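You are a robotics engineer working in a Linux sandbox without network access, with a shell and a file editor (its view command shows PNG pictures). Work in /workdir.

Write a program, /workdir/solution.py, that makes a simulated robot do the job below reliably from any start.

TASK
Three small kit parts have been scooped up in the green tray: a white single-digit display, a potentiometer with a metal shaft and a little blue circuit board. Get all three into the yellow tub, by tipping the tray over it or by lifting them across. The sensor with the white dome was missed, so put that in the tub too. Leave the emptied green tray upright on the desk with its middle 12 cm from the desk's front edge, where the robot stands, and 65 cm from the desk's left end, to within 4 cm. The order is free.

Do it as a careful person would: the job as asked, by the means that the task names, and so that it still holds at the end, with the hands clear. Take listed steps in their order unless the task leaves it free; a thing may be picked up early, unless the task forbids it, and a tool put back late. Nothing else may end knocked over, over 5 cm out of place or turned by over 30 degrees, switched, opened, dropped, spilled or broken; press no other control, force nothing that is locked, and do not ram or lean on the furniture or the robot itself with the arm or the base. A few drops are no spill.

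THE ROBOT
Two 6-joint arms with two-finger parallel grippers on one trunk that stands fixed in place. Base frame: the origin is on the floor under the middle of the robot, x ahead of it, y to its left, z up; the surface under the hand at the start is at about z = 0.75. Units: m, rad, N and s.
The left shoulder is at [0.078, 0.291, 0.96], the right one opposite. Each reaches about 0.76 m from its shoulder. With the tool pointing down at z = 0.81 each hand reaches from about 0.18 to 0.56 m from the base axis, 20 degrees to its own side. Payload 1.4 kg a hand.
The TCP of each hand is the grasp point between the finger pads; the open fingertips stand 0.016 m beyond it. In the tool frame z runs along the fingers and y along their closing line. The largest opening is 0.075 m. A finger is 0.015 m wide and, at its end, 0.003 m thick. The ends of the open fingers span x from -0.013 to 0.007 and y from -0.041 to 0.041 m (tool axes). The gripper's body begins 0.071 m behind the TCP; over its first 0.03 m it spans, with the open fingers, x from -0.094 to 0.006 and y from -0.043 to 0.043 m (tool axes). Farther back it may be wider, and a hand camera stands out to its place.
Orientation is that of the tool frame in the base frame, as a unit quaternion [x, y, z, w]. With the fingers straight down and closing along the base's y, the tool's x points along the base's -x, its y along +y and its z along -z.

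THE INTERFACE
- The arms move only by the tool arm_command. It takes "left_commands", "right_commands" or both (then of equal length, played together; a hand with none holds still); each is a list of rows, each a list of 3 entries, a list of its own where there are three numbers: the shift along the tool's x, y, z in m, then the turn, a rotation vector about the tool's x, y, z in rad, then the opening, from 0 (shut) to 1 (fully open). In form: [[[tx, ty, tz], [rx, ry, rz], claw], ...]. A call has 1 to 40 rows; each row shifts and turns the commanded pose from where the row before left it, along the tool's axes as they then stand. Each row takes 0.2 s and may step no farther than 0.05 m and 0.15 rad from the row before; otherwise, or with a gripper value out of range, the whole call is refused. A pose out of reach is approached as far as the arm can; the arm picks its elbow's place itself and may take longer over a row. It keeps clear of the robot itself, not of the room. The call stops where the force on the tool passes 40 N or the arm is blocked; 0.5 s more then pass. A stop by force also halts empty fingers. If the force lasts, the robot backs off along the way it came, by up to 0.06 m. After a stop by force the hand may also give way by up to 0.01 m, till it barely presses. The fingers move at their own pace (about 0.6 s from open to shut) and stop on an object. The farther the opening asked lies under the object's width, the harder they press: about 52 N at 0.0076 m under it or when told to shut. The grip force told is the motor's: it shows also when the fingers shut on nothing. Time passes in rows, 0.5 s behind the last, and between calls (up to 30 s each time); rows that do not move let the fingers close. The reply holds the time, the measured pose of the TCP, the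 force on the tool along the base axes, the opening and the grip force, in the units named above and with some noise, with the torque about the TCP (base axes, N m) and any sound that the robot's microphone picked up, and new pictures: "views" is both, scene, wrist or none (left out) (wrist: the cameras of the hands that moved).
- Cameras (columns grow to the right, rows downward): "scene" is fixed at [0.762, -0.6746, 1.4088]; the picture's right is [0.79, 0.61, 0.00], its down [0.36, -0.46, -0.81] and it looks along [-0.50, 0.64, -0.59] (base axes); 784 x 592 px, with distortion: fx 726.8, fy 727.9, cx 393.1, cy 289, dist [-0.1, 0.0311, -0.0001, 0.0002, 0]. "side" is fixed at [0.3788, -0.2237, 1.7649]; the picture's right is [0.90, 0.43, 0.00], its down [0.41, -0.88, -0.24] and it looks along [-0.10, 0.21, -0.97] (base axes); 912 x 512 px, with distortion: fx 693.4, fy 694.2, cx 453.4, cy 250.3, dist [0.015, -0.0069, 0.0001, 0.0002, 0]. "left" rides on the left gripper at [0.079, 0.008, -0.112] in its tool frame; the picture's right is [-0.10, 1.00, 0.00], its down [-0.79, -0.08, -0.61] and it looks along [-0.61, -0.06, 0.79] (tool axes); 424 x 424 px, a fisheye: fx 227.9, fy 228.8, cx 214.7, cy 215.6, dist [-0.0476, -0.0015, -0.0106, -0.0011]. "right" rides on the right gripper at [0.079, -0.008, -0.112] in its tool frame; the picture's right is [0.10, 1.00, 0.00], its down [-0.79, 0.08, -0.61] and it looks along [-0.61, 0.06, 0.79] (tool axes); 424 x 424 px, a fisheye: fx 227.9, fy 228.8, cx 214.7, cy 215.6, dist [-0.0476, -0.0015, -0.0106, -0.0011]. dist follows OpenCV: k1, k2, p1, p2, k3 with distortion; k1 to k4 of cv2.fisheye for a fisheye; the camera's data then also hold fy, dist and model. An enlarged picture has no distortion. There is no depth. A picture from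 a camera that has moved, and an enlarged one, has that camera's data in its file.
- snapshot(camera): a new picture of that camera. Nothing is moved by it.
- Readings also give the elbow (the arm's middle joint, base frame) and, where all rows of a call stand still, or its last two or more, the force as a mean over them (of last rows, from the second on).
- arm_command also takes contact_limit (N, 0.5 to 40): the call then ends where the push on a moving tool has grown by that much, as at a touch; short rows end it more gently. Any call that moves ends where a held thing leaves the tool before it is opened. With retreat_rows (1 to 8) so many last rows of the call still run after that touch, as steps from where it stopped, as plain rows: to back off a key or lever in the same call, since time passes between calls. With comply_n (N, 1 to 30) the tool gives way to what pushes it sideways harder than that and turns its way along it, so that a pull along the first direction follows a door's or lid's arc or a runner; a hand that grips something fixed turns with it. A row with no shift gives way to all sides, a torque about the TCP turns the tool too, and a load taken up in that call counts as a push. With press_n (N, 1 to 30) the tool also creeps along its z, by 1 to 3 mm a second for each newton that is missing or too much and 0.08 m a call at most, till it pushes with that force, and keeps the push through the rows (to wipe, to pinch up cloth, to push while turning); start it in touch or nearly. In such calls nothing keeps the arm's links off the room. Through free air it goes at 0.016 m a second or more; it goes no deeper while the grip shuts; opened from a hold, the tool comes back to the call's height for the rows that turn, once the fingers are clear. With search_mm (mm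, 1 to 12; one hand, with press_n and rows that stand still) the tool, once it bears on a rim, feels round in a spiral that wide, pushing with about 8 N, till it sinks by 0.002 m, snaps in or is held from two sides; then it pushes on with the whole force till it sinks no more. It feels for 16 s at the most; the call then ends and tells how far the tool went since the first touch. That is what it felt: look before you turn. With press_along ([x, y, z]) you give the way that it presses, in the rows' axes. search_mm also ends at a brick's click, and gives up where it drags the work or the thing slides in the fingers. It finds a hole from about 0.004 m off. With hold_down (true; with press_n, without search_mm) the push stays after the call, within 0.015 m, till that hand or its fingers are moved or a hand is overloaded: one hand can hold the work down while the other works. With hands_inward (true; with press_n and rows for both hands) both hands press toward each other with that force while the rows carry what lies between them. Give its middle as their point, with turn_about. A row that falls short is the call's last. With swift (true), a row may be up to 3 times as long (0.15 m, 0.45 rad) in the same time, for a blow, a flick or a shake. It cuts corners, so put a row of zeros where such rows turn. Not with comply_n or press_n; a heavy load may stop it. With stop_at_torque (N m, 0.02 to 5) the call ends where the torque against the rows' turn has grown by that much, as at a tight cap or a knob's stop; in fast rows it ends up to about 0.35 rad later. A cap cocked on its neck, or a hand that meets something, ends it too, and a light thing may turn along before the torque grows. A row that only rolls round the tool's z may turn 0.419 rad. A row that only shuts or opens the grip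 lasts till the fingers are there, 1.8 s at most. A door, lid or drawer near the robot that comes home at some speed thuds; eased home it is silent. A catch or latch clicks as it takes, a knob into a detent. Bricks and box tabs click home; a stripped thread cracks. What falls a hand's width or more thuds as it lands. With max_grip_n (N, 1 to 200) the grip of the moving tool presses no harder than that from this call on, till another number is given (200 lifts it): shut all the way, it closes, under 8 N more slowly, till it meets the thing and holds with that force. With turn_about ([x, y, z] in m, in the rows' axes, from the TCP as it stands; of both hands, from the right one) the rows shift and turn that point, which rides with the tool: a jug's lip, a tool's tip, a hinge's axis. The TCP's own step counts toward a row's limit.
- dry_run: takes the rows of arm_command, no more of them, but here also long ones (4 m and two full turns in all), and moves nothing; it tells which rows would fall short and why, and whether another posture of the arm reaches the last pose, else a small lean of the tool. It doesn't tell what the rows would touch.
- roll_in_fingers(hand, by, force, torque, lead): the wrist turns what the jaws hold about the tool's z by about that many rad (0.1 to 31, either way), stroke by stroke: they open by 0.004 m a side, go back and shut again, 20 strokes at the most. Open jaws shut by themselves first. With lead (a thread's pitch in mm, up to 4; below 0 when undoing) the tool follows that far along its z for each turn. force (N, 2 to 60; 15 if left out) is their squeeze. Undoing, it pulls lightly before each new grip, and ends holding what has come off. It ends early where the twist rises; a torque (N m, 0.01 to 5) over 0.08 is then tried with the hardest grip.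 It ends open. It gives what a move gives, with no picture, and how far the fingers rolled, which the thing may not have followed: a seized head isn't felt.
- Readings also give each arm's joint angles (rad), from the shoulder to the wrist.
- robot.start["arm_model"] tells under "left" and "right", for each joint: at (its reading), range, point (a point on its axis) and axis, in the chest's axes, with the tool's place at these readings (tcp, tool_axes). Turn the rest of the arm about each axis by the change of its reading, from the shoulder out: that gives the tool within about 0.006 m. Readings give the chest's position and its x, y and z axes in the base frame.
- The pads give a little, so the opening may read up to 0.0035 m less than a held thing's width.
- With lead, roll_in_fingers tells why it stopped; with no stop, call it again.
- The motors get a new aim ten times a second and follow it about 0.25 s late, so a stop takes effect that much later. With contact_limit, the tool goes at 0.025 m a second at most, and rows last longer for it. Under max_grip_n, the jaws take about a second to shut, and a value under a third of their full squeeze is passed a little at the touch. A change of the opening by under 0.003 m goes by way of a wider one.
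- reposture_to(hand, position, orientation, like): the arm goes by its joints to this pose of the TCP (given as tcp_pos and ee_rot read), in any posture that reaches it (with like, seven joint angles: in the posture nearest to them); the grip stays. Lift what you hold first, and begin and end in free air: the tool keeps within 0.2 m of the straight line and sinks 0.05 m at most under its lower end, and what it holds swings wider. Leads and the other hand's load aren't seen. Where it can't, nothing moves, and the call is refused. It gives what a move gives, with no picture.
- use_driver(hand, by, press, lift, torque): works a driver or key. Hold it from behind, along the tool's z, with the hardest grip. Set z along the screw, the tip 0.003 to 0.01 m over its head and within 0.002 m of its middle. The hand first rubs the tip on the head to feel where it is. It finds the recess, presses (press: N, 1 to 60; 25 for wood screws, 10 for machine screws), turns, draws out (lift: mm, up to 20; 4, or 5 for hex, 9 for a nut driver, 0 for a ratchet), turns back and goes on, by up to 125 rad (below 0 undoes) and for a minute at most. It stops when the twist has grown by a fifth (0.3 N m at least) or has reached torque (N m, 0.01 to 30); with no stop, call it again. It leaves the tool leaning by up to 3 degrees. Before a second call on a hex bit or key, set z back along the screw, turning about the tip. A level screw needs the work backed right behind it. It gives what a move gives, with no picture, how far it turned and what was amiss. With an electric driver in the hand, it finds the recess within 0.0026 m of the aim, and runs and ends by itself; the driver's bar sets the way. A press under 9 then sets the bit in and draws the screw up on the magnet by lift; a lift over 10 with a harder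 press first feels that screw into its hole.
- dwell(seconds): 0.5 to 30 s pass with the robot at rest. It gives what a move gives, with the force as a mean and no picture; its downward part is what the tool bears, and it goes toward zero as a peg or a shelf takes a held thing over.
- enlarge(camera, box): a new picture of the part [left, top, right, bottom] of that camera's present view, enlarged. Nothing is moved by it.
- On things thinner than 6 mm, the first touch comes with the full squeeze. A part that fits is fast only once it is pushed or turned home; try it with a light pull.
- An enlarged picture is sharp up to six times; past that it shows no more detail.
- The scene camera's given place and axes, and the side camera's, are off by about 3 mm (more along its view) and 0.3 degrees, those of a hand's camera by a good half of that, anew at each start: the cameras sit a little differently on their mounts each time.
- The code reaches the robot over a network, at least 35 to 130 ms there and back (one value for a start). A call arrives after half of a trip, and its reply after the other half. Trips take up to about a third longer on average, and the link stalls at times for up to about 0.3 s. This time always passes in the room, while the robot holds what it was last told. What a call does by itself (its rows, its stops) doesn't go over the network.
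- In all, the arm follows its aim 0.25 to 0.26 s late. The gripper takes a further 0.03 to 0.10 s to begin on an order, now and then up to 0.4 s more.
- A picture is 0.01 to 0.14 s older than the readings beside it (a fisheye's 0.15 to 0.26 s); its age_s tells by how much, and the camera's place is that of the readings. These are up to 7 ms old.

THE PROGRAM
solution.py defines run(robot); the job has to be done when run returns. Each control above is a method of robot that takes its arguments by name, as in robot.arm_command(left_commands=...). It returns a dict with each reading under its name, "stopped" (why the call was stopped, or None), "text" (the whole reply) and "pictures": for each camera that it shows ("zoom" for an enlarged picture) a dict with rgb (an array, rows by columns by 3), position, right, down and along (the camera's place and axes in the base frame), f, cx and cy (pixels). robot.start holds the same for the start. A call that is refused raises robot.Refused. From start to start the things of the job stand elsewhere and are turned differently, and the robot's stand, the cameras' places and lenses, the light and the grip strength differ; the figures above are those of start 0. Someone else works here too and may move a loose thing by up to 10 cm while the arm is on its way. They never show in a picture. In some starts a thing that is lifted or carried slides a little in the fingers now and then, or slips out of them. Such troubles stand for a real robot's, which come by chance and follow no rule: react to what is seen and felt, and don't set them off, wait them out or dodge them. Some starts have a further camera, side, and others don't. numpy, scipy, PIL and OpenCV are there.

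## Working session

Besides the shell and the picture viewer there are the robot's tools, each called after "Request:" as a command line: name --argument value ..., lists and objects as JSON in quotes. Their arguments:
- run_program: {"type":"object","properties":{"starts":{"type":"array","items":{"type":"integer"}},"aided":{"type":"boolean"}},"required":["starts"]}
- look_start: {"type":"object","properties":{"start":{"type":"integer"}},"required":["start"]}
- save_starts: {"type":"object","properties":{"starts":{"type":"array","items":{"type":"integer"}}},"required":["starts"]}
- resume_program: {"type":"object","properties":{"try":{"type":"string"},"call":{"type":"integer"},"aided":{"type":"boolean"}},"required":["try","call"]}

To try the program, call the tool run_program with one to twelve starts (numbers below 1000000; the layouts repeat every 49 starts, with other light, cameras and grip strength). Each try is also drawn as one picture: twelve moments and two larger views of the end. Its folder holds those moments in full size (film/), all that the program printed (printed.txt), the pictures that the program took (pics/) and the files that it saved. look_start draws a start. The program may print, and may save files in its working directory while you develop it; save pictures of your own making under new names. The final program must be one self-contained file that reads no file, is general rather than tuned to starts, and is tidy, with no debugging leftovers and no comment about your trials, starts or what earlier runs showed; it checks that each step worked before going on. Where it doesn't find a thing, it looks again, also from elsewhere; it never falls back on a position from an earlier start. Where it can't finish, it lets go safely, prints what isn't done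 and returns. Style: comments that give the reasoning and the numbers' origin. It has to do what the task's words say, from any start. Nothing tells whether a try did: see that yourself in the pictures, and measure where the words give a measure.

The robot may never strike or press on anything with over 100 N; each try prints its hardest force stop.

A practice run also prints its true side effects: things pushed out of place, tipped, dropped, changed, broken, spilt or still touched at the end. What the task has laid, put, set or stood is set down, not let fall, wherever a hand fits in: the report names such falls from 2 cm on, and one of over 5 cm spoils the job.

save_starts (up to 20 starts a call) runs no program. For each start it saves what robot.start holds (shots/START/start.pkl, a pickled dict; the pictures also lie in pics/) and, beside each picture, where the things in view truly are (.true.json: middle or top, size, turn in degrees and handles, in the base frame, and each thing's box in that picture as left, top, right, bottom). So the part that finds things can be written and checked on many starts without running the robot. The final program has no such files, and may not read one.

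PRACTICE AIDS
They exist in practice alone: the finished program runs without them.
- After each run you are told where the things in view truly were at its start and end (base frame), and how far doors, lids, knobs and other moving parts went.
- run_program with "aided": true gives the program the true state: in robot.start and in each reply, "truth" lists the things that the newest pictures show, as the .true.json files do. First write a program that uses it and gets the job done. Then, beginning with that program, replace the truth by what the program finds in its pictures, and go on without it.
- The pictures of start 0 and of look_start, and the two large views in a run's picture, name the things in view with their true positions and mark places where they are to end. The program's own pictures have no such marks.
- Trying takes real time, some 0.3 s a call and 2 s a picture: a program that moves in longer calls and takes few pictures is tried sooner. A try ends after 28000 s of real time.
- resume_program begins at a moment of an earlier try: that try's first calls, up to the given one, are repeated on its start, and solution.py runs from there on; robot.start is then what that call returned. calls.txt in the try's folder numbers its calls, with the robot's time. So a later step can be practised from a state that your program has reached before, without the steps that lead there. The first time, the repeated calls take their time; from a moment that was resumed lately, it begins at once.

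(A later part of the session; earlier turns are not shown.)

```bash
cd /workdir; ls; wc -l src/*; cat src/b_arm.py
```

```text
dev
pics
runs
shots
solution.py
src
start0
      0 src/__pycache__
    246 src/a_geom.py
    361 src/b_arm.py
    158 src/c_bins.py
    208 src/c_desk.py
    159 src/c_sensor.py
    287 src/d_plan.py
    590 src/f_job.py
   2009 total
from a_geom import *


# ---------------------------------------------------------------- arms

# A finger's outline, measured from pictures of it: along the tool's z, where its slanted
# edge lies in x and how thick it is. Its straight edge runs along x = 0.006.
STATIONS = [-0.060, -0.050, -0.035, 0.0, 0.0145]
SLANTED_EDGE = [-0.095, -0.090, -0.055, -0.018, -0.006]
THICKNESS = [0.025, 0.021, 0.017, 0.006, 0.003]


LEVER = 0.08


class Trouble(Exception):
    """A step did not work; the job looks again and tries anew."""


class Chain:
    """One arm's kinematics in closed form, from the model that the robot gives.

    The joints are a swivel, three parallel ones (shoulder, elbow, wrist pitch), the
    wrist's yaw and the tool's roll; the third of the seven readings never changes.
    """

    JOINTS = [0, 1, 3, 4, 5, 6]
    # Near a straight elbow the force reckoned from the motors is unsound and can stop the
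    # arm in free air, so the elbow always keeps some bend.
    LEAST_BEND = 0.20

    def __init__(self, model, chest):
        self.at = np.array(model['at'])[self.JOINTS]
        self.low, self.high = np.array(model['range'])[self.JOINTS].T
        self.points = np.array(model['point'])[self.JOINTS] + chest
        self.axes = np.array(model['axis'])[self.JOINTS]
        self.axes /= np.linalg.norm(self.axes, axis=1, keepdims=True)
        self.tcp = np.array(model['tcp']) + chest
        self.tool = Rotation.from_matrix(np.transpose(model['tool_axes'])).as_matrix()
        self.base, self.shoulder, elbow, pitch, yaw, roll = self.points
        along = self.tool[:, 2]
        wrist = roll + along * dot(yaw - roll, along)
        self.wrist_to_tcp = (self.tcp - wrist) @ self.tool
        self.upper, self.fore, self.neck = np.linalg.norm(
            [elbow - self.shoulder, pitch - elbow, wrist - pitch], axis=1)
        self.zero = self._angles(self.tcp, self.tool)
        side = np.cross(UP, heading(self.zero[0]))
        natural = [UP, side, side, side, np.cross(wrist - pitch, side), along]
        self.signs = np.sign(dot(self.axes, np.array(natural)))
        self.low[2] = self.at[2] - self.zero[2] + self.LEAST_BEND

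    def _angles(self, place, axes, least_bend=0.0):
        wrist = place - axes @ self.wrist_to_tcp - self.base
        swivel = np.arctan2(wrist[..., 1], wrist[..., 0])
        outward, along = heading(swivel), axes[..., 2]
        side = np.cross(UP, outward)
        pitch = np.arctan2(dot(along, outward), along[..., 2]) % (2 * np.pi)
        neck = outward * np.sin(pitch)[..., None] + UP * np.cos(pitch)[..., None]
        joint, shoulder = wrist - self.neck * neck, self.shoulder - self.base
        out = dot(joint, outward) - np.hypot(*shoulder[:2])
        up = joint[..., 2] - shoulder[2]
        squares, product = self.upper ** 2 + self.fore ** 2, 2 * self.upper * self.fore
        out = np.minimum(out, np.sqrt(abs(squares + product * np.cos(least_bend) - up ** 2)))
        bend = np.arccos(np.clip((out ** 2 + up ** 2 - squares) / product, -1, 1))
        lean = np.arctan2(out, up) - np.arctan2(self.fore * np.sin(bend),
                                                self.upper + self.fore * np.cos(bend))
        across = np.cross(side, neck)
        yaw = np.arcsin(np.clip(dot(along, side), -1, 1))
        roll = np.arctan2(dot(np.cross(across, axes[..., 0]), along), dot(across, axes[..., 0]))
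        return np.stack([swivel, lean, bend, pitch - lean - bend, yaw, roll], -1)

    def inverse(self, place, axes, error):
        """Readings for tool poses, if the joints truly stand `error` beyond them. A pose
        that is too far away keeps its height and is drawn in toward the shoulder."""
        angles = self._angles(place, axes, self.LEAST_BEND + 0.02 + error[2])
        middle = (self.low + self.high) / 2
        return middle + wrap(self.at + self.signs * (angles - self.zero) - error - middle)

    def bend(self, joints):
        return np.maximum(joints[..., 2] - self.at[2] + self.zero[2], 0.1)

    def forward(self, joints):
        place, axes = self.tcp, self.tool
        for index in reversed(range(6)):
            turn = rot(np.multiply.outer(joints[..., index] - self.at[index], self.axes[index]))
            place = self.points[index] + dot(turn, (place - self.points[index])[..., None, :])
            axes = turn @ axes
        return place, axes


class Arm:
    """Moves one hand in true coordinates, in spite of friction and of wrong readings."""

    FULL_OPENING = 0.075
    # Friction holds each joint this far (rad) behind its aim, as aims and readings show.
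    # The shoulder's grows with its load: by so much for each metre that the arm spans.
    FRICTION, FRICTION_BY_SPAN = np.array([0.003, 0.003, 0.006, 0.005, 0.005, 0.005]), 0.021
    # The readings err by an offset in each joint and a shift of the whole arm. These are
    # the likely sizes, which make up the 2 to 6 degrees that a hand is said to be off.
    LIKELY_ERROR = np.r_[np.radians([1.2, 1.2, 1.2, 3.5, 3.5, 4.0]), 0.010, 0.010, 0.010]
    # A fingertip's outline as its camera sees it: tool axes, y from the face of the pad.
    TIP_OUTLINE = np.array([(-19.1, 0, -1.4), (-5.6, 0, 14.2), (5.7, 0, 14.1),
                            (5.9, 2.4, 14.6), (4.6, 6.4, -1.4)]) / 1000

    def __init__(self, robot, side):
        self.robot, self.side = robot, side
        self.outward = 1 if side == 'left' else -1
        self.reading = robot.start
        self.chain = Chain(robot.start['arm_model'][side], robot.start['chest position'])
        self.error, self.sightings = np.zeros(9), []
        self.aim = self.joints
        self.sense = np.zeros(6)
        self.opening = self.width
        self.eye = View(robot.start['pictures'][side])
        place, axes = self.read_pose
        self.eye.move(axes.T, -place, place)
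        self.eye_error = np.zeros(3)

    @property
    def read_pose(self):
        return (np.array(self.reading[f'{self.side}_tcp_pos']),
                Rotation.from_quat(self.reading[f'{self.side}_ee_rot']).as_matrix())

    @property
    def joints(self):
        return np.array(self.reading[f'{self.side}_joint angles'])[Chain.JOINTS]

    @property
    def width(self):
        return self.reading[f'{self.side}_width']

    @property
    def pose(self):
        """Where the tool truly is, as far as the error has been learnt."""
        place, axes = self.read_pose
        turn, shift = self._correction(self.joints, self.error)
        return place + shift, turn @ axes

    def bearing(self, point):
        return np.arctan2(point[1] - self.chain.base[1], point[0] - self.chain.base[0])

    def span(self, point):
        return np.linalg.norm((point - self.chain.base)[:2])

    def _correction(self, joints, error):
        (read_place, place), (read_axes, axes) = self.chain.forward(
            np.array([joints, joints + error[:6]]))
        return axes @ read_axes.T, place + error[6:] - read_place

    def learn(self, turn, shift, doubt):
        """Take in that the tool truly lies turned and shifted by this much from `pose`."""
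        known_turn, known_shift = self._correction(self.joints, self.error)
        self.sightings.append((self.joints, turn @ known_turn, known_shift + shift, doubt))

        def misfit(error):
            parts = [error / self.LIKELY_ERROR]
            for joints, seen_turn, seen_shift, sigma in self.sightings:
                model_turn, model_shift = self._correction(joints, error)
                parts.append(np.r_[rotvec(model_turn @ seen_turn.T),
                                   model_shift - seen_shift] / sigma)
            return np.concatenate(parts)

        self.error = least_squares(misfit, self.error, x_scale=self.LIKELY_ERROR, max_nfev=4).x

    def solve(self, place, axes):
        """Joint readings for true poses, as near as the joints' ranges allow."""
        joints = self.chain.inverse(place - self.error[6:], axes, self.error[:6])
        return np.clip(joints, self.chain.low, self.chain.high)

    def spare(self, place, axes):
        """How far (rad) all joints are from their limits at true poses."""
        joints = self.solve(place, axes)
        return np.minimum(joints - self.chain.low, self.chain.high - joints).min(-1)

    def reaches(self, place, axes):
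        """Whether poses leave the joints enough to spare for leading and settling them."""
        return self.spare(place, axes) > 0.09

    def poses(self, joints):
        place, axes = self.chain.forward(joints + self.error[:6])
        return place + self.error[6:], axes

    def _send(self, aims, **options):
        """Command these joint angles, one row each."""
        aims = np.clip(aims, self.chain.low - 0.05 * (np.arange(6) == 2), self.chain.high)
        for first in range(0, len(aims), 40):
            places, axes = self.chain.forward(np.vstack([self.aim, aims[first:first + 40]]))
            rows = [[((places[k + 1] - places[k]) @ axes[k]).tolist(),
                     rotvec(axes[k].T @ axes[k + 1]).tolist(),
                     min(self.opening / self.FULL_OPENING, 1.0)] for k in range(len(places) - 1)]
            self.reading = self.robot.arm_command(**{f'{self.side}_commands': rows}, **options)
            self.aim = aims[first + len(rows) - 1]
            fell_short = any('out of reach' in key for key in self.reading)
            if self.reading['stopped'] or fell_short:
                # The robot has dropped the rest of its aim, so start afresh from the reading.
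                self.aim, self.sense = self.joints, np.zeros(6)
                break
        if self.reading['stopped']:
            raise Trouble(f"the {self.side} arm was stopped: {self.reading['stopped']}")

    def follow(self, path, speed=0.18):
        """Go along a path of joint angles, gently at both ends, leading each joint by
        its friction. `speed` is the top speed in m/s; 1 rad of turning counts as 0.3 m."""
        places, axes = self.chain.forward(path)
        turns = np.linalg.norm(rotvec(np.swapaxes(axes[:-1], 1, 2) @ axes[1:]), axis=1)
        # Almost straight, the elbow turns fast for little way, which reads as a large force.
        elbow = 0.04 * abs(np.diff(np.log(self.chain.bend(path))))
        steps = np.max([np.linalg.norm(np.diff(places, axis=0), axis=1), 0.3 * turns, elbow], 0)
        covered = np.r_[0, np.cumsum(steps + 1e-9)]
        marks = [0.0]
        while marks[-1] < covered[-1]:
            to_end = min(marks[-1], covered[-1] - marks[-1])
            marks.append(marks[-1] + min(0.2 * speed, 0.003 + 0.6 * to_end))
        targets = np.stack([np.interp(marks, covered, column) for column in path.T], -1)
        aims = [self.aim]
        for change, target in zip(np.diff(targets, axis=0), targets[1:]):
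            self.sense = np.clip(self.sense + change / 0.002, -1, 1)
            aims += self._steps(aims[-1], target + self.sense * self._friction(target))
        self._send(aims[1:])

    def _friction(self, joints):
        span = self.span(self.chain.forward(joints)[0])
        return self.FRICTION + self.FRICTION_BY_SPAN * span * (np.arange(6) == 1)

    def anchor(self):
        """Rows are relative, so the record of the aim drifts. In free air the readings
        tell where it must be."""
        self.aim = self.joints + self.sense * self._friction(self.joints)

    def _steps(self, first, last):
        """Rows from one aim to the next, within a row's limits of 0.05 m and 0.15 rad."""
        places, axes = self.chain.forward(np.array([first, last]))
        size = max(np.linalg.norm(places[1] - places[0]) / 0.045,
                   np.linalg.norm(rotvec(axes[0].T @ axes[1])) / 0.135)
        return list(np.linspace(first, last, int(size) + 2)[1:])

    def way(self, first, last):
        """Joint angles from one posture to another. The tool goes evenly in height, span
        and bearing, which keeps it off its own shoulder; where some of that is out of
        reach, the joints go evenly instead."""
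        places, axes = self.poses(np.array([first, last]))
        swing = UP * (self.bearing(places[1]) - self.bearing(places[0]))
        near, far = places[0] - self.chain.base, (places[1] - self.chain.base) @ rot(swing)
        turn = rotvec(axes[0].T @ rot(-swing) @ axes[1])
        length = max(np.linalg.norm(places[1] - places[0]), 0.3 * abs(last - first).max())
        shares = np.linspace(0, 1, int(length / 0.006) + 3)[:, None]
        swings = rot(shares * swing)
        between = (self.chain.base + dot(swings, (near + shares * (far - near))[:, None]),
                   swings @ axes[0] @ rot(shares * turn))
        path = self.solve(*between)
        if self.spare(*between)[1:-1].all() and abs(np.diff(path, axis=0)).max() < 0.25:
            return path
        return first + shares * (last - first)

    def glide(self, place, axes, speed=0.06):
        self.follow(self.way(self.joints, self.solve(place, axes)), speed)

    def _missing(self, place, axes):
        """The turns of the joints that would bring the tool to a pose."""
        places, turned = self.poses(self.joints + 1e-4 * np.eye(7, 6, -1))
        rates = np.c_[places[1:] - places[0], LEVER * rotvec(turned[1:] @ turned[0].T)] / 1e-4
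        at, now = self.pose
        off = np.r_[place - at, LEVER * rotvec(axes @ now.T)]
        # Near a straight elbow the joints would have to turn far for the last millimetre,
        # so what gains under 4 cm a radian is left undone.
        reluctance = np.full(6, 0.04)
        for _ in range(2):
            missing = np.linalg.solve(rates @ rates.T + np.diag(reluctance ** 2), rates @ off)
            # Turning back, the shoulder would jump across its wide band of friction, so
            # the other joints make up for it.
            if missing[1] * self.sense[1] < 0:
                reluctance[1] = 10.0
        return missing / max(1, abs(missing).max() / 0.03)

    def settle(self, place, axes, within=0.0015, tries=3):
        """Work off what friction has left; tells how far off the tool still is."""
        for _ in range(tries):
            if np.linalg.norm(self.pose[0] - place) < within:
                break
            missing = self._missing(place, axes)
            # A joint that must turn back first has to cross its band of friction.
            turning = (abs(missing) > 0.0015) & (missing * self.sense <= 0)
            sense = np.where(turning, 0.7 * np.sign(missing), self.sense)
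            step = 0.8 * missing + (sense - self.sense) * self._friction(self.joints)
            self.sense = sense
            self._send([self.aim + step / 2, self.aim + step])
        return np.linalg.norm(self.pose[0] - place)

    def fingers(self, opening, **options):
        """Open or shut; five rows of 0.2 s cover the jaws' delay and their travel."""
        self.opening = opening
        # A thing that shifts between the closing jaws stops the call, but not the jaws.
        for _ in range(3):
            with suppress(Trouble):
                self._send([self.aim] * 5, **options)
                break
        return self.width

    def camera(self, place, axes):
        """The hand camera's model for a pose of the tool."""
        view = copy(self.eye)
        view.move(axes, place, np.zeros(3))
        return view

    def look(self, point=None, radius=None):
        """A picture from the hand: the whole view, or enlarged round a point."""
        # A picture is up to 0.26 s old, so the arm first rests for longer than that.
        self.reading = self.robot.dwell(seconds=0.5)
        box = None if point is None else self.camera(*self.pose).box_around(point, radius)
        view = take_picture(self.robot, self.side, box)
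        turn, shift = self._correction(self.joints, self.error)
        view.move(turn, shift + self.pose[1] @ self.eye_error, self.read_pose[0])
        view.hand = self._shadow(view)
        return view

    def _shadow(self, view):
        """The pixels in which the hand itself shows, with 2 mm to spare."""
        place, axes = self.pose
        rays = view.rays(np.moveaxis(np.indices(view.size[::-1] // 2)[::-1], 0, -1) * 2) @ axes
        eye = (view.position - place) @ axes
        hand = rays[..., 2] < 0.05
        for z in np.linspace(-0.1, 0.016, 40):
            x, y, _ = np.moveaxis(eye + rays * (z - eye[2]) / np.maximum(rays[..., 2:], 0.05), -1, 0)
            if z < STATIONS[0]:
                hand |= (x < 0.016) & (abs(y) < 0.055)
            else:
                hand |= ((x < 0.008) & (x > np.interp(z, STATIONS, SLANTED_EDGE) - 0.002)
                         & (abs(y) > self.width / 2 - 0.002)
                         & (abs(y) < self.width / 2 + np.interp(z, STATIONS, THICKNESS) + 0.002))
        return cv2.resize(np.float32(hand), view.size)

    def check_eye(self):
        """The camera sits up to 5 mm off its given place on the hand. Where the open
        fingertips show in its picture tells by how much."""
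        place, axes = self.pose
        view = self.look(place + 0.012 * axes[:, 2], 0.048)
        view.move(axes.T, -place, place)
        light = ndimage.gaussian_filter(np.log(view.rgb.mean(-1) + 8), 0.5)
        shares = np.linspace(0.04, 0.96, 12)[:, None, None]
        edges = np.diff(self.TIP_OUTLINE, axis=0)
        points = (self.TIP_OUTLINE[:-1] + shares * edges + [0, self.width / 2, 0]).reshape(-1, 3)
        points, edges = (np.vstack([one, one * [1, -1, 1]])
                         for one in (points, np.tile(edges, (len(shares), 1))))
        normals = np.cross(edges, points - view.position)
        normals /= np.linalg.norm(normals, axis=1, keepdims=True)
        # Along the line of sight a shift shows less, so the steps are longer that way.
        sight = points.mean(0) - view.position
        sight /= np.linalg.norm(sight)
        directions = np.array([np.cross([0, 1, 0], sight), [0, 1, 0], 2 * sight])
        shift = np.zeros(3)
        for step, count in ((0.0008, 7), (0.0002, 4)):
            steps = step * np.arange(-count, count + 1)
            shifts = shift + np.stack(grid(steps, steps, steps[2:-2]), -1) @ directions
            inside, outside = (view.sample(light, points - shifts[:, None] + side * normals)
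                               for side in (-0.0005, 0.0005))
            contrast = np.tanh(2 * abs(inside - outside)).mean(1)
            shift = shifts[contrast.argmax()]
        if contrast.max() > 0.45:
            self.eye_error = self.eye_error + shift
            self.eye.position = view.position + shift
        return contrast.max() > 0.45wc: src/__pycache__: Is a directory
```

```bash
cd /workdir; cat src/f_job.py
```

```text
from d_plan import *


# ---------------------------------------------------------------- knowing the room

class Bench:
    """The two arms, and what their pictures and the fixed cameras have shown."""

    def __init__(self, robot):
        self.robot = robot
        self.arms = [Arm(robot, 'left'), Arm(robot, 'right')]
        pictures = robot.start['pictures']
        # The camera that looks down most steeply comes first.
        self.cameras = sorted(set(pictures) - {'left', 'right'}, key=lambda name: pictures[name]['along'][2])
        self.fixed, self.bins, self.ground = {}, {}, Ground()
        self.unseen = False

    def clutter(self, around=None):
        cells = WORKSPACE.at(DESK)
        free = np.zeros(cells.shape[:2], bool)
        for known in self.bins.values():
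            free |= known.outside(cells) < 0.008
        return self.ground.heaps(free, around)

    def obstacles(self, around=None):
        return [*self.clutter(around), *self.bins.values()]

    def park(self, arm):
        """Beside its own shoulder a hand is clear of the other arm and of the cameras."""
        bearing = arm.outward * np.radians(50)
        place = arm.chain.base * [1, 1, 0] + 0.25 * heading(bearing) + 0.96 * UP
        at, axes = arm.pose
        if arm.span(at) < 0.22 and at[2] > 0.85:
            # Folded so tightly, the hand would sweep its camera through the shoulder.
            arm.glide(at + 0.08 * heading(arm.bearing(at)) + 0.04 * UP, axes, speed=0.12)
        if np.linalg.norm(at - place) > 0.03:
            travel(arm, self.obstacles(), place, tool_axes(bearing, np.radians(20)))

    def use(self, arm):
        """Give one arm the room, and learn its errors if they are not known yet."""
        for other in self.arms:
            if other is not arm:
                self.park(other)
        if not arm.sightings:
            self.park(arm)
            arm.fingers(arm.FULL_OPENING)
            arm.check_eye()
            for kind in sorted((TRAY, TUB), key=lambda kind: kind not in self.bins):
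                # Either bin will do, should the other be too far from this arm.
                with suppress(Trouble):
                    self.inspect(arm, kind)
                    self.ground.add(arm.look())
            if not arm.sightings:
                raise Trouble(f'the {arm.side} hand saw neither tray nor tub from close by')
        return arm

    def look_from_above(self, arm, point, distance=0.09):
        plan = plan_look(arm, self.obstacles(), point, distance)
        if plan.place is None:
            raise Trouble(f'the {arm.side} hand cannot get over what it is to look at')
        if arm.opening:
            arm.opening = plan.opening
        travel(arm, self.obstacles(), plan.place, plan.axes)

    def enlarge(self, name, point, radius):
        return take_picture(self.robot, name, self.fixed[name].box_around(point, radius))

    def sweep(self, arm):
        """Whole pictures from a hand that goes over its side of the desk and the middle."""
        for x, y in ((0.28, -0.15), (0.28, 0.15), (0.46, 0.3), (0.46, 0.0)):
            self.look_from_above(arm, np.array([x, arm.outward * y, DESK]), 0.2)
            yield arm.look()

    def vantages(self):
        """Whole pictures from ever more places, each with its camera's name and the means
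        to enlarge it."""
        self.survey()
        for name, view in self.fixed.items():
            yield name, view, partial(self.enlarge, name)
        for arm in reversed(self.arms):
            for view in self.sweep(self.use(arm)):
                yield arm.side, view, arm.look

    def survey(self):
        """With the arms out of the way, find tray and tub from the fixed cameras."""
        for arm in self.arms:
            self.park(arm)
        self.fixed = {name: take_picture(self.robot, name) for name in self.cameras}
        for kind in (TRAY, TUB):
            best = 0.3
            for name, view in self.fixed.items():
                guess = find_bin(view, kind)
                if guess:
                    zoom = self.enlarge(name, guess.middle, kind.length / 2 + 0.04)
                    turn, shift, share = fit_rim(zoom, guess, level=True)
                    if share > best:
                        best, self.bins[kind] = share, Bin(kind, guess.middle + shift, guess.yaw + turn[2])
                if best > 0.7:
                    break

    def search(self, arm, kind):
        """Find a bin that is not where it was, or that the fixed cameras did not show."""
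        def views():
            yield arm.look()
            yield from (take_picture(self.robot, name) for name in self.cameras)
            yield from self.sweep(arm)

        found = next(filter(None, (find_bin(view, kind) for view in views())), None)
        if not found:
            raise Trouble(f'the {kind.name} is out of sight')
        self.bins[kind] = found

    def inspect(self, arm, kind):
        """Look closely at a bin. Gives the picture, in which the bin shows at its known place."""
        for attempt in range(4):
            if attempt or kind not in self.bins:
                self.search(arm, kind)
            self.look_from_above(arm, self.bins[kind].middle)
            view = arm.look(self.bins[kind].middle, kind.length / 2 + 0.04)
            guess = find_bin(view, kind)
            if not guess:
                continue
            turned, shift, share = fit_rim(view, guess, level=False)
            # It takes most of the rim to tell a tilt of the hand from a shift of the bin.
            if share > (0.7 if arm.sightings else 0.5):
                self.calibrate(arm, view, kind, guess.middle + shift, rot(turned) @ guess.axes)
                return view
            if arm.sightings and (found := refined(view, guess, 0.3)):
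                self.bins[kind] = found
                return view
        raise Trouble(f'the {kind.name} was not seen from close by')

    def calibrate(self, arm, view, kind, middle, axes):
        """Learn both the arm's error and a bin's place from how its rim seems to lie."""
        known, yaw = self.bins[kind], np.arctan2(axes[1, 0], axes[0, 0])
        twist = wrap(known.yaw - yaw, kind.period)
        # A difference within the arm's likely error is put down to the arm, a larger one
        # to the bin having been moved. Its height and its level rim hold either way.
        slack = 1.0 if arm.sightings else 3.0
        unmoved = (not known.rough and np.linalg.norm(middle - known.middle) < 0.014 * slack
                   and abs(twist) < np.radians(4) * slack)
        true = Bin(kind, known.middle, yaw + twist) if unmoved else Bin(kind, middle, yaw)
        place, tool = arm.pose
        righting = true.axes @ axes.T
        doubt = np.array([0.008, 0.008, 0.02, 0.004, 0.004, 0.001])
        if not unmoved:
            doubt[2:5] = 1.0
        arm.learn(righting, true.middle + righting @ (place - middle) - place, doubt)
        change = arm.pose[1] @ tool.T
        long_side = change @ axes[:, 0]
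        found = Bin(kind, arm.pose[0] + change @ (middle - place), np.arctan2(long_side[1], long_side[0]))
        view.move(found.axes @ axes.T, found.middle - middle, middle)
        self.bins[kind] = found

    def glance(self, arm, kind):
        """A bin as it shows from where the hand is, or None."""
        known = self.bins[kind]
        view = arm.look(known.middle, kind.length / 2 + 0.04)
        # Fingers and beam hide much of the rim, so a fifth has to do at the known place.
        return refined(view, known, 0.2) or refined(view, find_bin(view, kind), 0.4)

    def confirm(self, arm, kind, plan):
        """Check that a bin has not been moved while the hand came. Gives the plan, moved
        along by what small difference there is, or None if the bin needs a new look."""
        known, found = self.bins[kind], self.glance(arm, kind)
        # If that new look has just been had, the rim cannot be seen from here at all.
        hidden, self.unseen = self.unseen, not found
        if not found:
            return plan if hidden else None
        self.bins[kind] = found
        twist = wrap(found.yaw - known.yaw, kind.period)
        if np.linalg.norm(found.middle - known.middle) + kind.length / 2 * abs(twist) > 0.012:
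            return None
        turn = rot(twist * UP)
        return plan._replace(place=found.middle + turn @ (plan.place - known.middle), axes=turn @ plan.axes)

    def lookout(self, arm, front, expected):
        """Go between the tray and where the desk's end is expected. Gives the means to take
        pictures there, or None. Their camera is turned until the tray shows in its known
        place, so the hand's own tilt drops out."""
        tray = self.bins[TRAY]
        plan = plan_lookout(arm, front, np.array([tray.middle, front.at(0.08, expected)]))
        arm.opening = plan.opening
        travel(arm, self.obstacles(), plan.place, plan.axes)
        eye = arm.look()
        seen = find_bin(eye, TRAY)
        if not seen:
            return None
        turn = np.cross(*unit(np.array([seen.middle, tray.middle]) - eye.position))

        def look(*around):
            view = arm.look(*around)
            view.move(rot(turn), np.zeros(3), view.position)
            return view

        return look if np.linalg.norm(turn) < np.radians(3) else None


# ---------------------------------------------------------------- the job

FROM_FRONT, FROM_LEFT, PARTS = 0.12, 0.65, 3
# Shut jaws that read less than this hold none of the small things.
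EMPTY = 0.003
# What a hand has taken: its points in tool axes and the grasp that took it.
Load = namedtuple('Load', 'arm points grasp is_sensor')


def apart(places, others):
    return [place for place in places if all(np.linalg.norm(place - other) > 0.02 for other in others)]


class Job(Bench):
    def __init__(self, robot):
        super().__init__(robot)
        self.goal = self.sensor = self.parts = self.carrier = None
        self.load = self.let_go = self.last_touch = None
        self.parts_done, self.sensor_done, self.sensor_touched = 0, False, False
        self.filled, self.spots, self.shun = 0.0, [], []
        self.not_sensor, self.not_stray = [], []
        self.before = {}
        self.shaken, self.checked, self.tries = False, False, Counter()

    def begin(self):
        self.survey()
        for view in self.fixed.values():
            self.ground.add(view)
            self.ground.add_box(view)
        self.before = self.fixed

    # The tray

    def find_goal(self):
        """Measure the tray's goal from the desk's edges; two pictures must agree on the end."""
        arm = self.use(self.arms[0])

        def front_in(views):
            # Chance lines, such as the side of a thing on the desk, are under 0.25 m long.
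            edges = [find_front(view, self.bins[TRAY]) for view in views]
            return max((edge for edge in edges if edge.length > 0.3),
                       key=lambda edge: edge.length, default=None)

        front, goals = front_in(self.fixed.values()), []
        for expected in FROM_LEFT + np.array([0.05, -0.1, 0.2, -0.25, 0.0]):
            square_on = Edge(0.0, np.r_[self.bins[TRAY].middle[:2] - [0.2, 0], DESK], 0.0)
            look = self.lookout(arm, front or square_on, expected)
            view = look and look()
            front = front or (view and front_in([view]))
            end = view and front and find_end(view, front, 0.15, 1.2)
            if not end:
                self.inspect(arm, TRAY)
                continue
            # Blur lets the bright floor eat a pixel or two into the desk, less so when enlarged.
            end = find_end(look(front.at(0.1, end), 0.13), front, end - 0.05, end + 0.06) or end
            goal = front.at(FROM_FRONT, end - FROM_LEFT)
            for other in goals:
                if np.linalg.norm(goal - other) < 0.025:
                    self.goal = (goal + other) / 2
                    return
            goals.append(goal)
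        raise Trouble("the desk's edges were not seen")

    def tray_off(self):
        return np.linalg.norm((self.bins[TRAY].middle - self.goal)[:2])

    def hover(self, arm, plan, obstacles):
        arm.opening = plan.opening
        travel(arm, obstacles, plan.place + HOVER * UP, plan.axes)

    def approach(self, arm, plan, back):
        """Come in two stages, so that the hand is in line before it is among things. Tells
        how far short it stayed."""
        arm.glide(plan.place + back, plan.axes)
        arm.settle(plan.place + back, plan.axes, within=0.0015, tries=3)
        arm.glide(plan.place, plan.axes, speed=0.03)
        # More than friction explains, and it has met something: then it must not push on.
        short = np.linalg.norm(arm.pose[0] - plan.place)
        if short > 0.003 + 0.014 * arm.span(plan.place):
            return short
        return arm.settle(plan.place, plan.axes, tries=3)

    def shift_tray(self):
        """Pinch a wall and carry the tray to its goal, just clear of the desk."""
        def plans(arm):
            return plan_shift(arm, [*self.clutter(), self.bins[TUB]], self.parts or [],
                              self.bins[TRAY], self.goal)

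        arm = self.use(min(self.arms, key=lambda arm: plans(arm)[0].cost + 8 * arm.span(self.goal)))
        self.parts = parts_in_tray(self.inspect(arm, TRAY), self.bins[TRAY])
        pinch, end = plans(arm)
        if pinch.place is None:
            raise Trouble('the tray is out of reach')
        self.hover(arm, pinch, self.obstacles())
        pinch, tray = self.confirm(arm, TRAY, pinch), self.bins[TRAY]
        if not pinch:
            return
        if self.approach(arm, pinch, -0.02 * pinch.axes[:, 2]) > 0.007:
            raise Trouble("the fingers did not get over the tray's wall")
        if not 0.0004 < arm.fingers(0.0, max_grip_n=35) < 0.005:
            raise Trouble("the fingers do not hold the tray's wall")
        self.ground.bare |= tray.outside(WORKSPACE.at(DESK)) < 0
        rim = tray.rim()[0][::3]
        load = (np.vstack([rim, rim - 0.016 * UP]) - pinch.place) @ pinch.axes
        arm.glide(pinch.place + 0.008 * UP, pinch.axes, speed=0.03)
        travel(arm, [self.clutter()[1], self.bins[TUB]], end.place + 0.008 * UP, end.axes, load, speed=0.07)
        arm.glide(end.place, end.axes, speed=0.03)
        arm.settle(end.place, end.axes, within=0.003, tries=2)
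        turn = end.axes @ pinch.axes.T
        self.bins[TRAY] = Bin(TRAY, end.place + turn @ (tray.middle - pinch.place),
                              tray.yaw + rotvec(turn)[2], rough=True)
        arm.fingers(pinch.opening)
        arm.glide(end.place + HOVER * UP, end.axes)
        self.parts = parts_in_tray(self.inspect(arm, TRAY), self.bins[TRAY])

    # Taking the small things

    def best_arm(self, thing):
        """The arm that can both take a thing there and set it down in the tub."""
        load = PAD + 0.012 * np.vstack([np.eye(3), -np.eye(3)])

        def cost(arm):
            return (plan_grasp(arm, self.obstacles(thing), thing).cost
                    + plan_release(arm, self.obstacles(), self.bins[TUB], load, 0.034).cost
                    + 8 * arm.span(thing.middle))

        return min(self.arms, key=cost)

    def arm_for(self, place):
        """The best arm for a small thing whose shape is not known yet."""
        chart = Chart(place, 0.02, 0.002)
        disc = np.linalg.norm(chart.xy - place[:2], axis=-1) < 0.012
        return self.best_arm(Part(chart, disc, DESK + WALL, np.float32(disc)))

    def take_from_tray(self, is_sensor=False):
        self.carrier = self.carrier or self.arm_for(self.bins[TRAY].middle)
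        arm = self.use(self.carrier)
        self.parts = parts_in_tray(self.inspect(arm, TRAY), self.bins[TRAY])
        if not self.parts:
            return
        obstacles = self.obstacles()
        options = []
        for part in self.parts:
            around = [Hollow(self.bins[TRAY]), *(other for other in self.parts if other is not part)]
            options.append((plan_grasp(arm, obstacles + around, part, self.shun), part))
        plan, part = min(options, key=lambda option: option[0].cost)
        if plan.place is None:
            self.carrier = None
            raise Trouble('the parts are out of reach')
        self.hover(arm, plan, obstacles)
        if checked := self.confirm(arm, TRAY, plan):
            self.pick(arm, checked, (part.cloud - plan.place) @ plan.axes, is_sensor)

    def locate_sensor(self):
        """Enlarge the likeliest places of each whole picture until one may be the sensor.
        From afar it scores 0.5 to 0.8 and other things up to 0.5, so a hand must make sure."""
        for _, view, enlarge in self.vantages():
            best = None
            for place in apart(sensor_candidates(view, 6), self.not_sensor):
                zoom = enlarge(place, 0.04)
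                sensor = fit_sensor(zoom, place, 0.012)
                if sensor.likeness > (best.likeness if best else 0.42):
                    best, sensor.middle = sensor, zoom.on_plane(zoom.project(sensor.middle), Sensor.STANDING)
                if sensor.likeness > 0.58:
                    break
            if best:
                return best
        self.not_sensor.clear()
        raise Trouble('the sensor was not found')

    def sight_sensor(self, arm):
        """Measure the sensor from the hand. Its height is known, which sets the arm's."""
        known = self.sensor
        view = arm.look(known.middle, 0.04)
        # From under 25 degrees above it, its distance and its turn show too poorly.
        grazing = unit(view.position - known.middle)[2] < np.sin(np.radians(25))
        found = fit_sensor(view, known.middle, 0.022, known.yaw if grazing else None)
        if found.likeness < (0.35 if grazing else 0.47):
            self.sensor = None
            self.not_sensor.append(known.middle)
            raise Trouble('the sensor is not where it seemed to be')
        shift = np.r_[known.middle[:2], Sensor.STANDING] - found.middle
        slack = 0.004 if np.linalg.norm(shift) < 0.02 else 1.0
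        place = arm.pose[0]
        arm.learn(np.eye(3), shift, np.array([1, 1, 1, slack, slack, 0.001]))
        found.middle = found.middle + arm.pose[0] - place
        self.sensor = found
        return found

    def take_in_sight(self, arm, sight, is_sensor):
        """Take a thing outside the tray. The arm's error changes with its posture, so
        `sight` measures the thing anew until the hand hovers where it is to grasp."""
        plan = NO_PLAN
        for _ in range(5):
            thing = sight()
            last, obstacles = plan, self.obstacles(thing)
            plan = plan_grasp(arm, obstacles, thing, self.shun, last.axes)
            if plan.place is None:
                raise Trouble('a thing lies out of reach')
            if (last.place is not None and np.linalg.norm(plan.place - last.place) < 0.012
                    and np.linalg.norm(plan.axes - last.axes) < 0.16):
                break
            self.hover(arm, plan, obstacles)
        self.pick(arm, plan, (thing.cloud - plan.place) @ plan.axes, is_sensor)

    def take_sensor(self):
        self.sensor = self.sensor or self.locate_sensor()
        arm = self.use(self.best_arm(self.sensor))
        self.look_from_above(arm, self.sensor.middle)
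        self.take_in_sight(arm, partial(self.sight_sensor, arm), True)

    def sight_stray(self, arm, place):
        """The small thing that lies at a place, on the wood or on the mat."""
        view, chart = arm.look(place, 0.06), Chart(place, 0.05, 0.001)
        region = np.linalg.norm(chart.xy - place[:2], axis=-1) < 0.05
        floor = DESK + 0.002 * (WORKSPACE.read(np.float32(self.ground.bare), place[None])[0] < 0.5)
        for known in self.bins.values():
            region &= known.silhouette(view, chart, floor + 0.006) == 0
        near = [part for part in find_parts(view, chart, floor, region)
                if 1.2e-4 < part.area < 12e-4 and np.linalg.norm(part.middle - place) < 0.025]
        if not near:
            self.not_stray.append(place)
            raise Trouble('what looked like a dropped thing is none')
        return min(near, key=lambda part: np.linalg.norm(part.middle - place))

    def take_stray(self, is_sensor):
        """Look for a thing that was dropped, nearest first to where it was last held."""
        for name, view, _ in self.vantages():
            places = self.ground.newcomers(view, self.before.get(name), self.bins.values())
            places = [place for place in apart(places, self.not_stray)
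                      if np.linalg.norm((place - self.last_touch)[:2]) < 0.45]
            if places:
                place = min(places, key=lambda place: np.linalg.norm(place - self.last_touch))
                break
        else:
            self.tries[self.fetch_sensor if is_sensor else self.fetch_part] += 3
            raise Trouble('the dropped thing is out of sight')
        arm = self.use(self.arm_for(place))
        self.look_from_above(arm, place)
        if is_sensor:
            upright = fit_sensor(arm.look(place, 0.04), place, 0.022)
            if upright.likeness > 0.52:
                self.sensor = upright
                return
        self.take_in_sight(arm, partial(self.sight_stray, arm, place), is_sensor)

    def fetch_part(self):
        self.take_stray(False)

    def fetch_sensor(self):
        self.take_from_tray(True)
        if not self.parts:
            self.take_stray(True)
        self.parts = []

    def pick(self, arm, plan, points, is_sensor):
        """Pinch and lift a thing whose points are given in tool axes."""
        self.shun.append(plan.axes[:, 1])
        self.last_touch = plan.place
        self.sensor_touched |= is_sensor
        # A poor pinch can push the sensor out of reach; in the tray it costs only a try.
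        if self.approach(arm, plan, -0.02 * plan.axes[:, 2]) > (0.004 if is_sensor else 0.007):
            raise Trouble('the fingers met something on their way in')
        if arm.fingers(0.0, max_grip_n=20) < EMPTY:
            raise Trouble('the fingers caught nothing')
        self.load = Load(arm, points[::len(points) // 80 + 1], plan, is_sensor)
        self.tries[self.deliver] = 0
        # Drawing back a little first takes the thing out from under any rim beside it.
        away = plan.place + 0.01 * (UP - plan.axes[:, 2])
        arm.glide(away, plan.axes)
        arm.glide(np.r_[away[:2], plan.place[2] + CARRY], plan.axes)
        self.hold_on()
        self.shun.clear()

    # Into the tub

    def hold_on(self):
        if self.load.arm.width < EMPTY:
            raise Trouble('the thing has slipped out')

    def deliver(self):
        """Set the load down on the tub's floor, or on what lies there."""
        arm, points = self.load.arm, self.load.points
        for attempt in range(4):
            self.hold_on()
            if attempt:
                self.inspect(arm, TUB)
            plan = plan_release(arm, self.obstacles(), self.bins[TUB], points, arm.width + 0.009,
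                                self.spots, self.shun)
            if plan.place is None:
                raise Trouble('the tub is out of reach')
            travel(arm, self.obstacles(), plan.place + CARRY * UP, plan.axes, points, speed=0.12)
            if plan := self.confirm(arm, TUB, plan):
                break
        else:
            raise Trouble('the tub does not stay in one place')
        self.hold_on()
        self.shun.append(plan.axes[:, 1])
        # Things in the tub are up to 25 mm high; what stops the load sooner is the rim.
        if self.approach(arm, plan, TUB.height * UP) > 0.025:
            raise Trouble("the load met the tub's rim")
        self.hold_on()
        arm.fingers(plan.opening)
        self.spots.append(np.r_[(plan.place + plan.axes @ points.mean(0))[:2], self.bins[TUB].middle[2]])
        self.load, self.let_go, self.last_touch = None, self.load, arm.pose[0]
        self.shun.clear()
        arm.glide(plan.place + CARRY * UP, plan.axes)

    def count(self):
        """A thing is in the tub if it left the fingers between its walls, or else if more
        of its floor is covered than before; a thing covers 1 to 7 cm^2."""
        filled = filling(self.inspect(self.use(self.let_go.arm), TUB), self.bins[TUB])
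        tub = self.bins[TUB]
        within = tub.outside(self.last_touch) < -0.008 and self.last_touch[2] < tub.middle[2] + 0.005
        if within or filled > self.filled + 1.5e-4:
            self.sensor_done |= self.let_go.is_sensor
            self.parts_done += not self.let_go.is_sensor
        self.filled, self.let_go = filled, None

    # Keeping order

    def recover(self):
        """After a trouble: keep what is still held, get the hands clear, and look afresh."""
        if self.load and self.load.arm.fingers(0.0) < EMPTY:
            self.load, self.let_go, self.last_touch = None, self.load, self.load.arm.pose[0]
        for arm in self.arms:
            place, axes = arm.pose
            if not (self.load and self.load.arm is arm):
                arm.opening = max(arm.opening, arm.width + 0.008, 0.02)
                if place[2] < DESK + CARRY:
                    arm.fingers(arm.opening)
            if place[2] < DESK + CARRY:
                arm.glide(np.r_[place[:2], DESK + CARRY + 0.015], axes)
        if not self.load:
            self.survey()
        self.shaken = False

    def put_back(self):
        """A load that cannot be delivered is set down, if possible where it was taken."""
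        arm, points, grasp, _ = self.load
        with suppress(Trouble):
            travel(arm, self.obstacles(), grasp.place + CARRY * UP, grasp.axes, points, speed=0.12)
        place, axes = arm.pose
        with suppress(Trouble):
            arm.glide(np.r_[place[:2], grasp.place[2] + 0.002], axes, speed=0.04)
        arm.fingers(arm.width + 0.009)
        self.load, self.shaken = None, True
        self.carrier = next(other for other in self.arms if other is not arm)

    def next_step(self):
        """The first step that is needed and has not used up its tries."""
        sensor_astray = not self.sensor_done and self.sensor_touched and not self.sensor
        found_bins = len(self.bins) == 2
        steps = [(self.recover, self.shaken, 50),
                 (self.deliver, self.load, 3),
                 (self.put_back, self.load, 30),
                 (self.count, self.let_go, 16),
                 (self.begin, not self.before, 3),
                 (self.find_goal, self.goal is None, 3),
                 (self.shift_tray, found_bins and self.goal is not None and self.tray_off() > 0.02, 8),
                 (self.take_from_tray, found_bins and self.parts != [], 14),
                 (self.fetch_part, self.last_touch is not None and self.parts == []
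                  and self.parts_done < PARTS, 6),
                 (self.fetch_sensor, sensor_astray, 6),
                 (self.take_sensor, found_bins and not self.sensor_done, 6),
                 (self.survey, not self.checked, 4)]
        return next((step for step, needed, limit in steps if needed and self.tries[step] < limit), None)

    def work(self):
        while step := self.next_step():
            self.tries[step] += 1
            self.checked = step == self.survey
            try:
                step()
            except (Trouble, self.robot.Refused) as trouble:
                print(f'Trouble in {step.__name__}: {trouble}')
                self.shaken = True

    def undone(self):
        placed = self.goal is not None and self.tray_off() < 0.035
        return [text for text, done in (
            (f'only {self.parts_done} of the {PARTS} parts were seen to reach the tub', self.parts_done >= PARTS),
            ('the tray is not known to be empty', self.parts == []),
            ('the sensor was not seen to reach the tub', self.sensor_done),
            ('the tray is not at its place', placed)) if not done]


def run(robot):
    job = Job(robot)
    job.work()
    undone = job.undone()
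    print('Not done: ' + '; '.join(undone) if undone else 'Done.')
```

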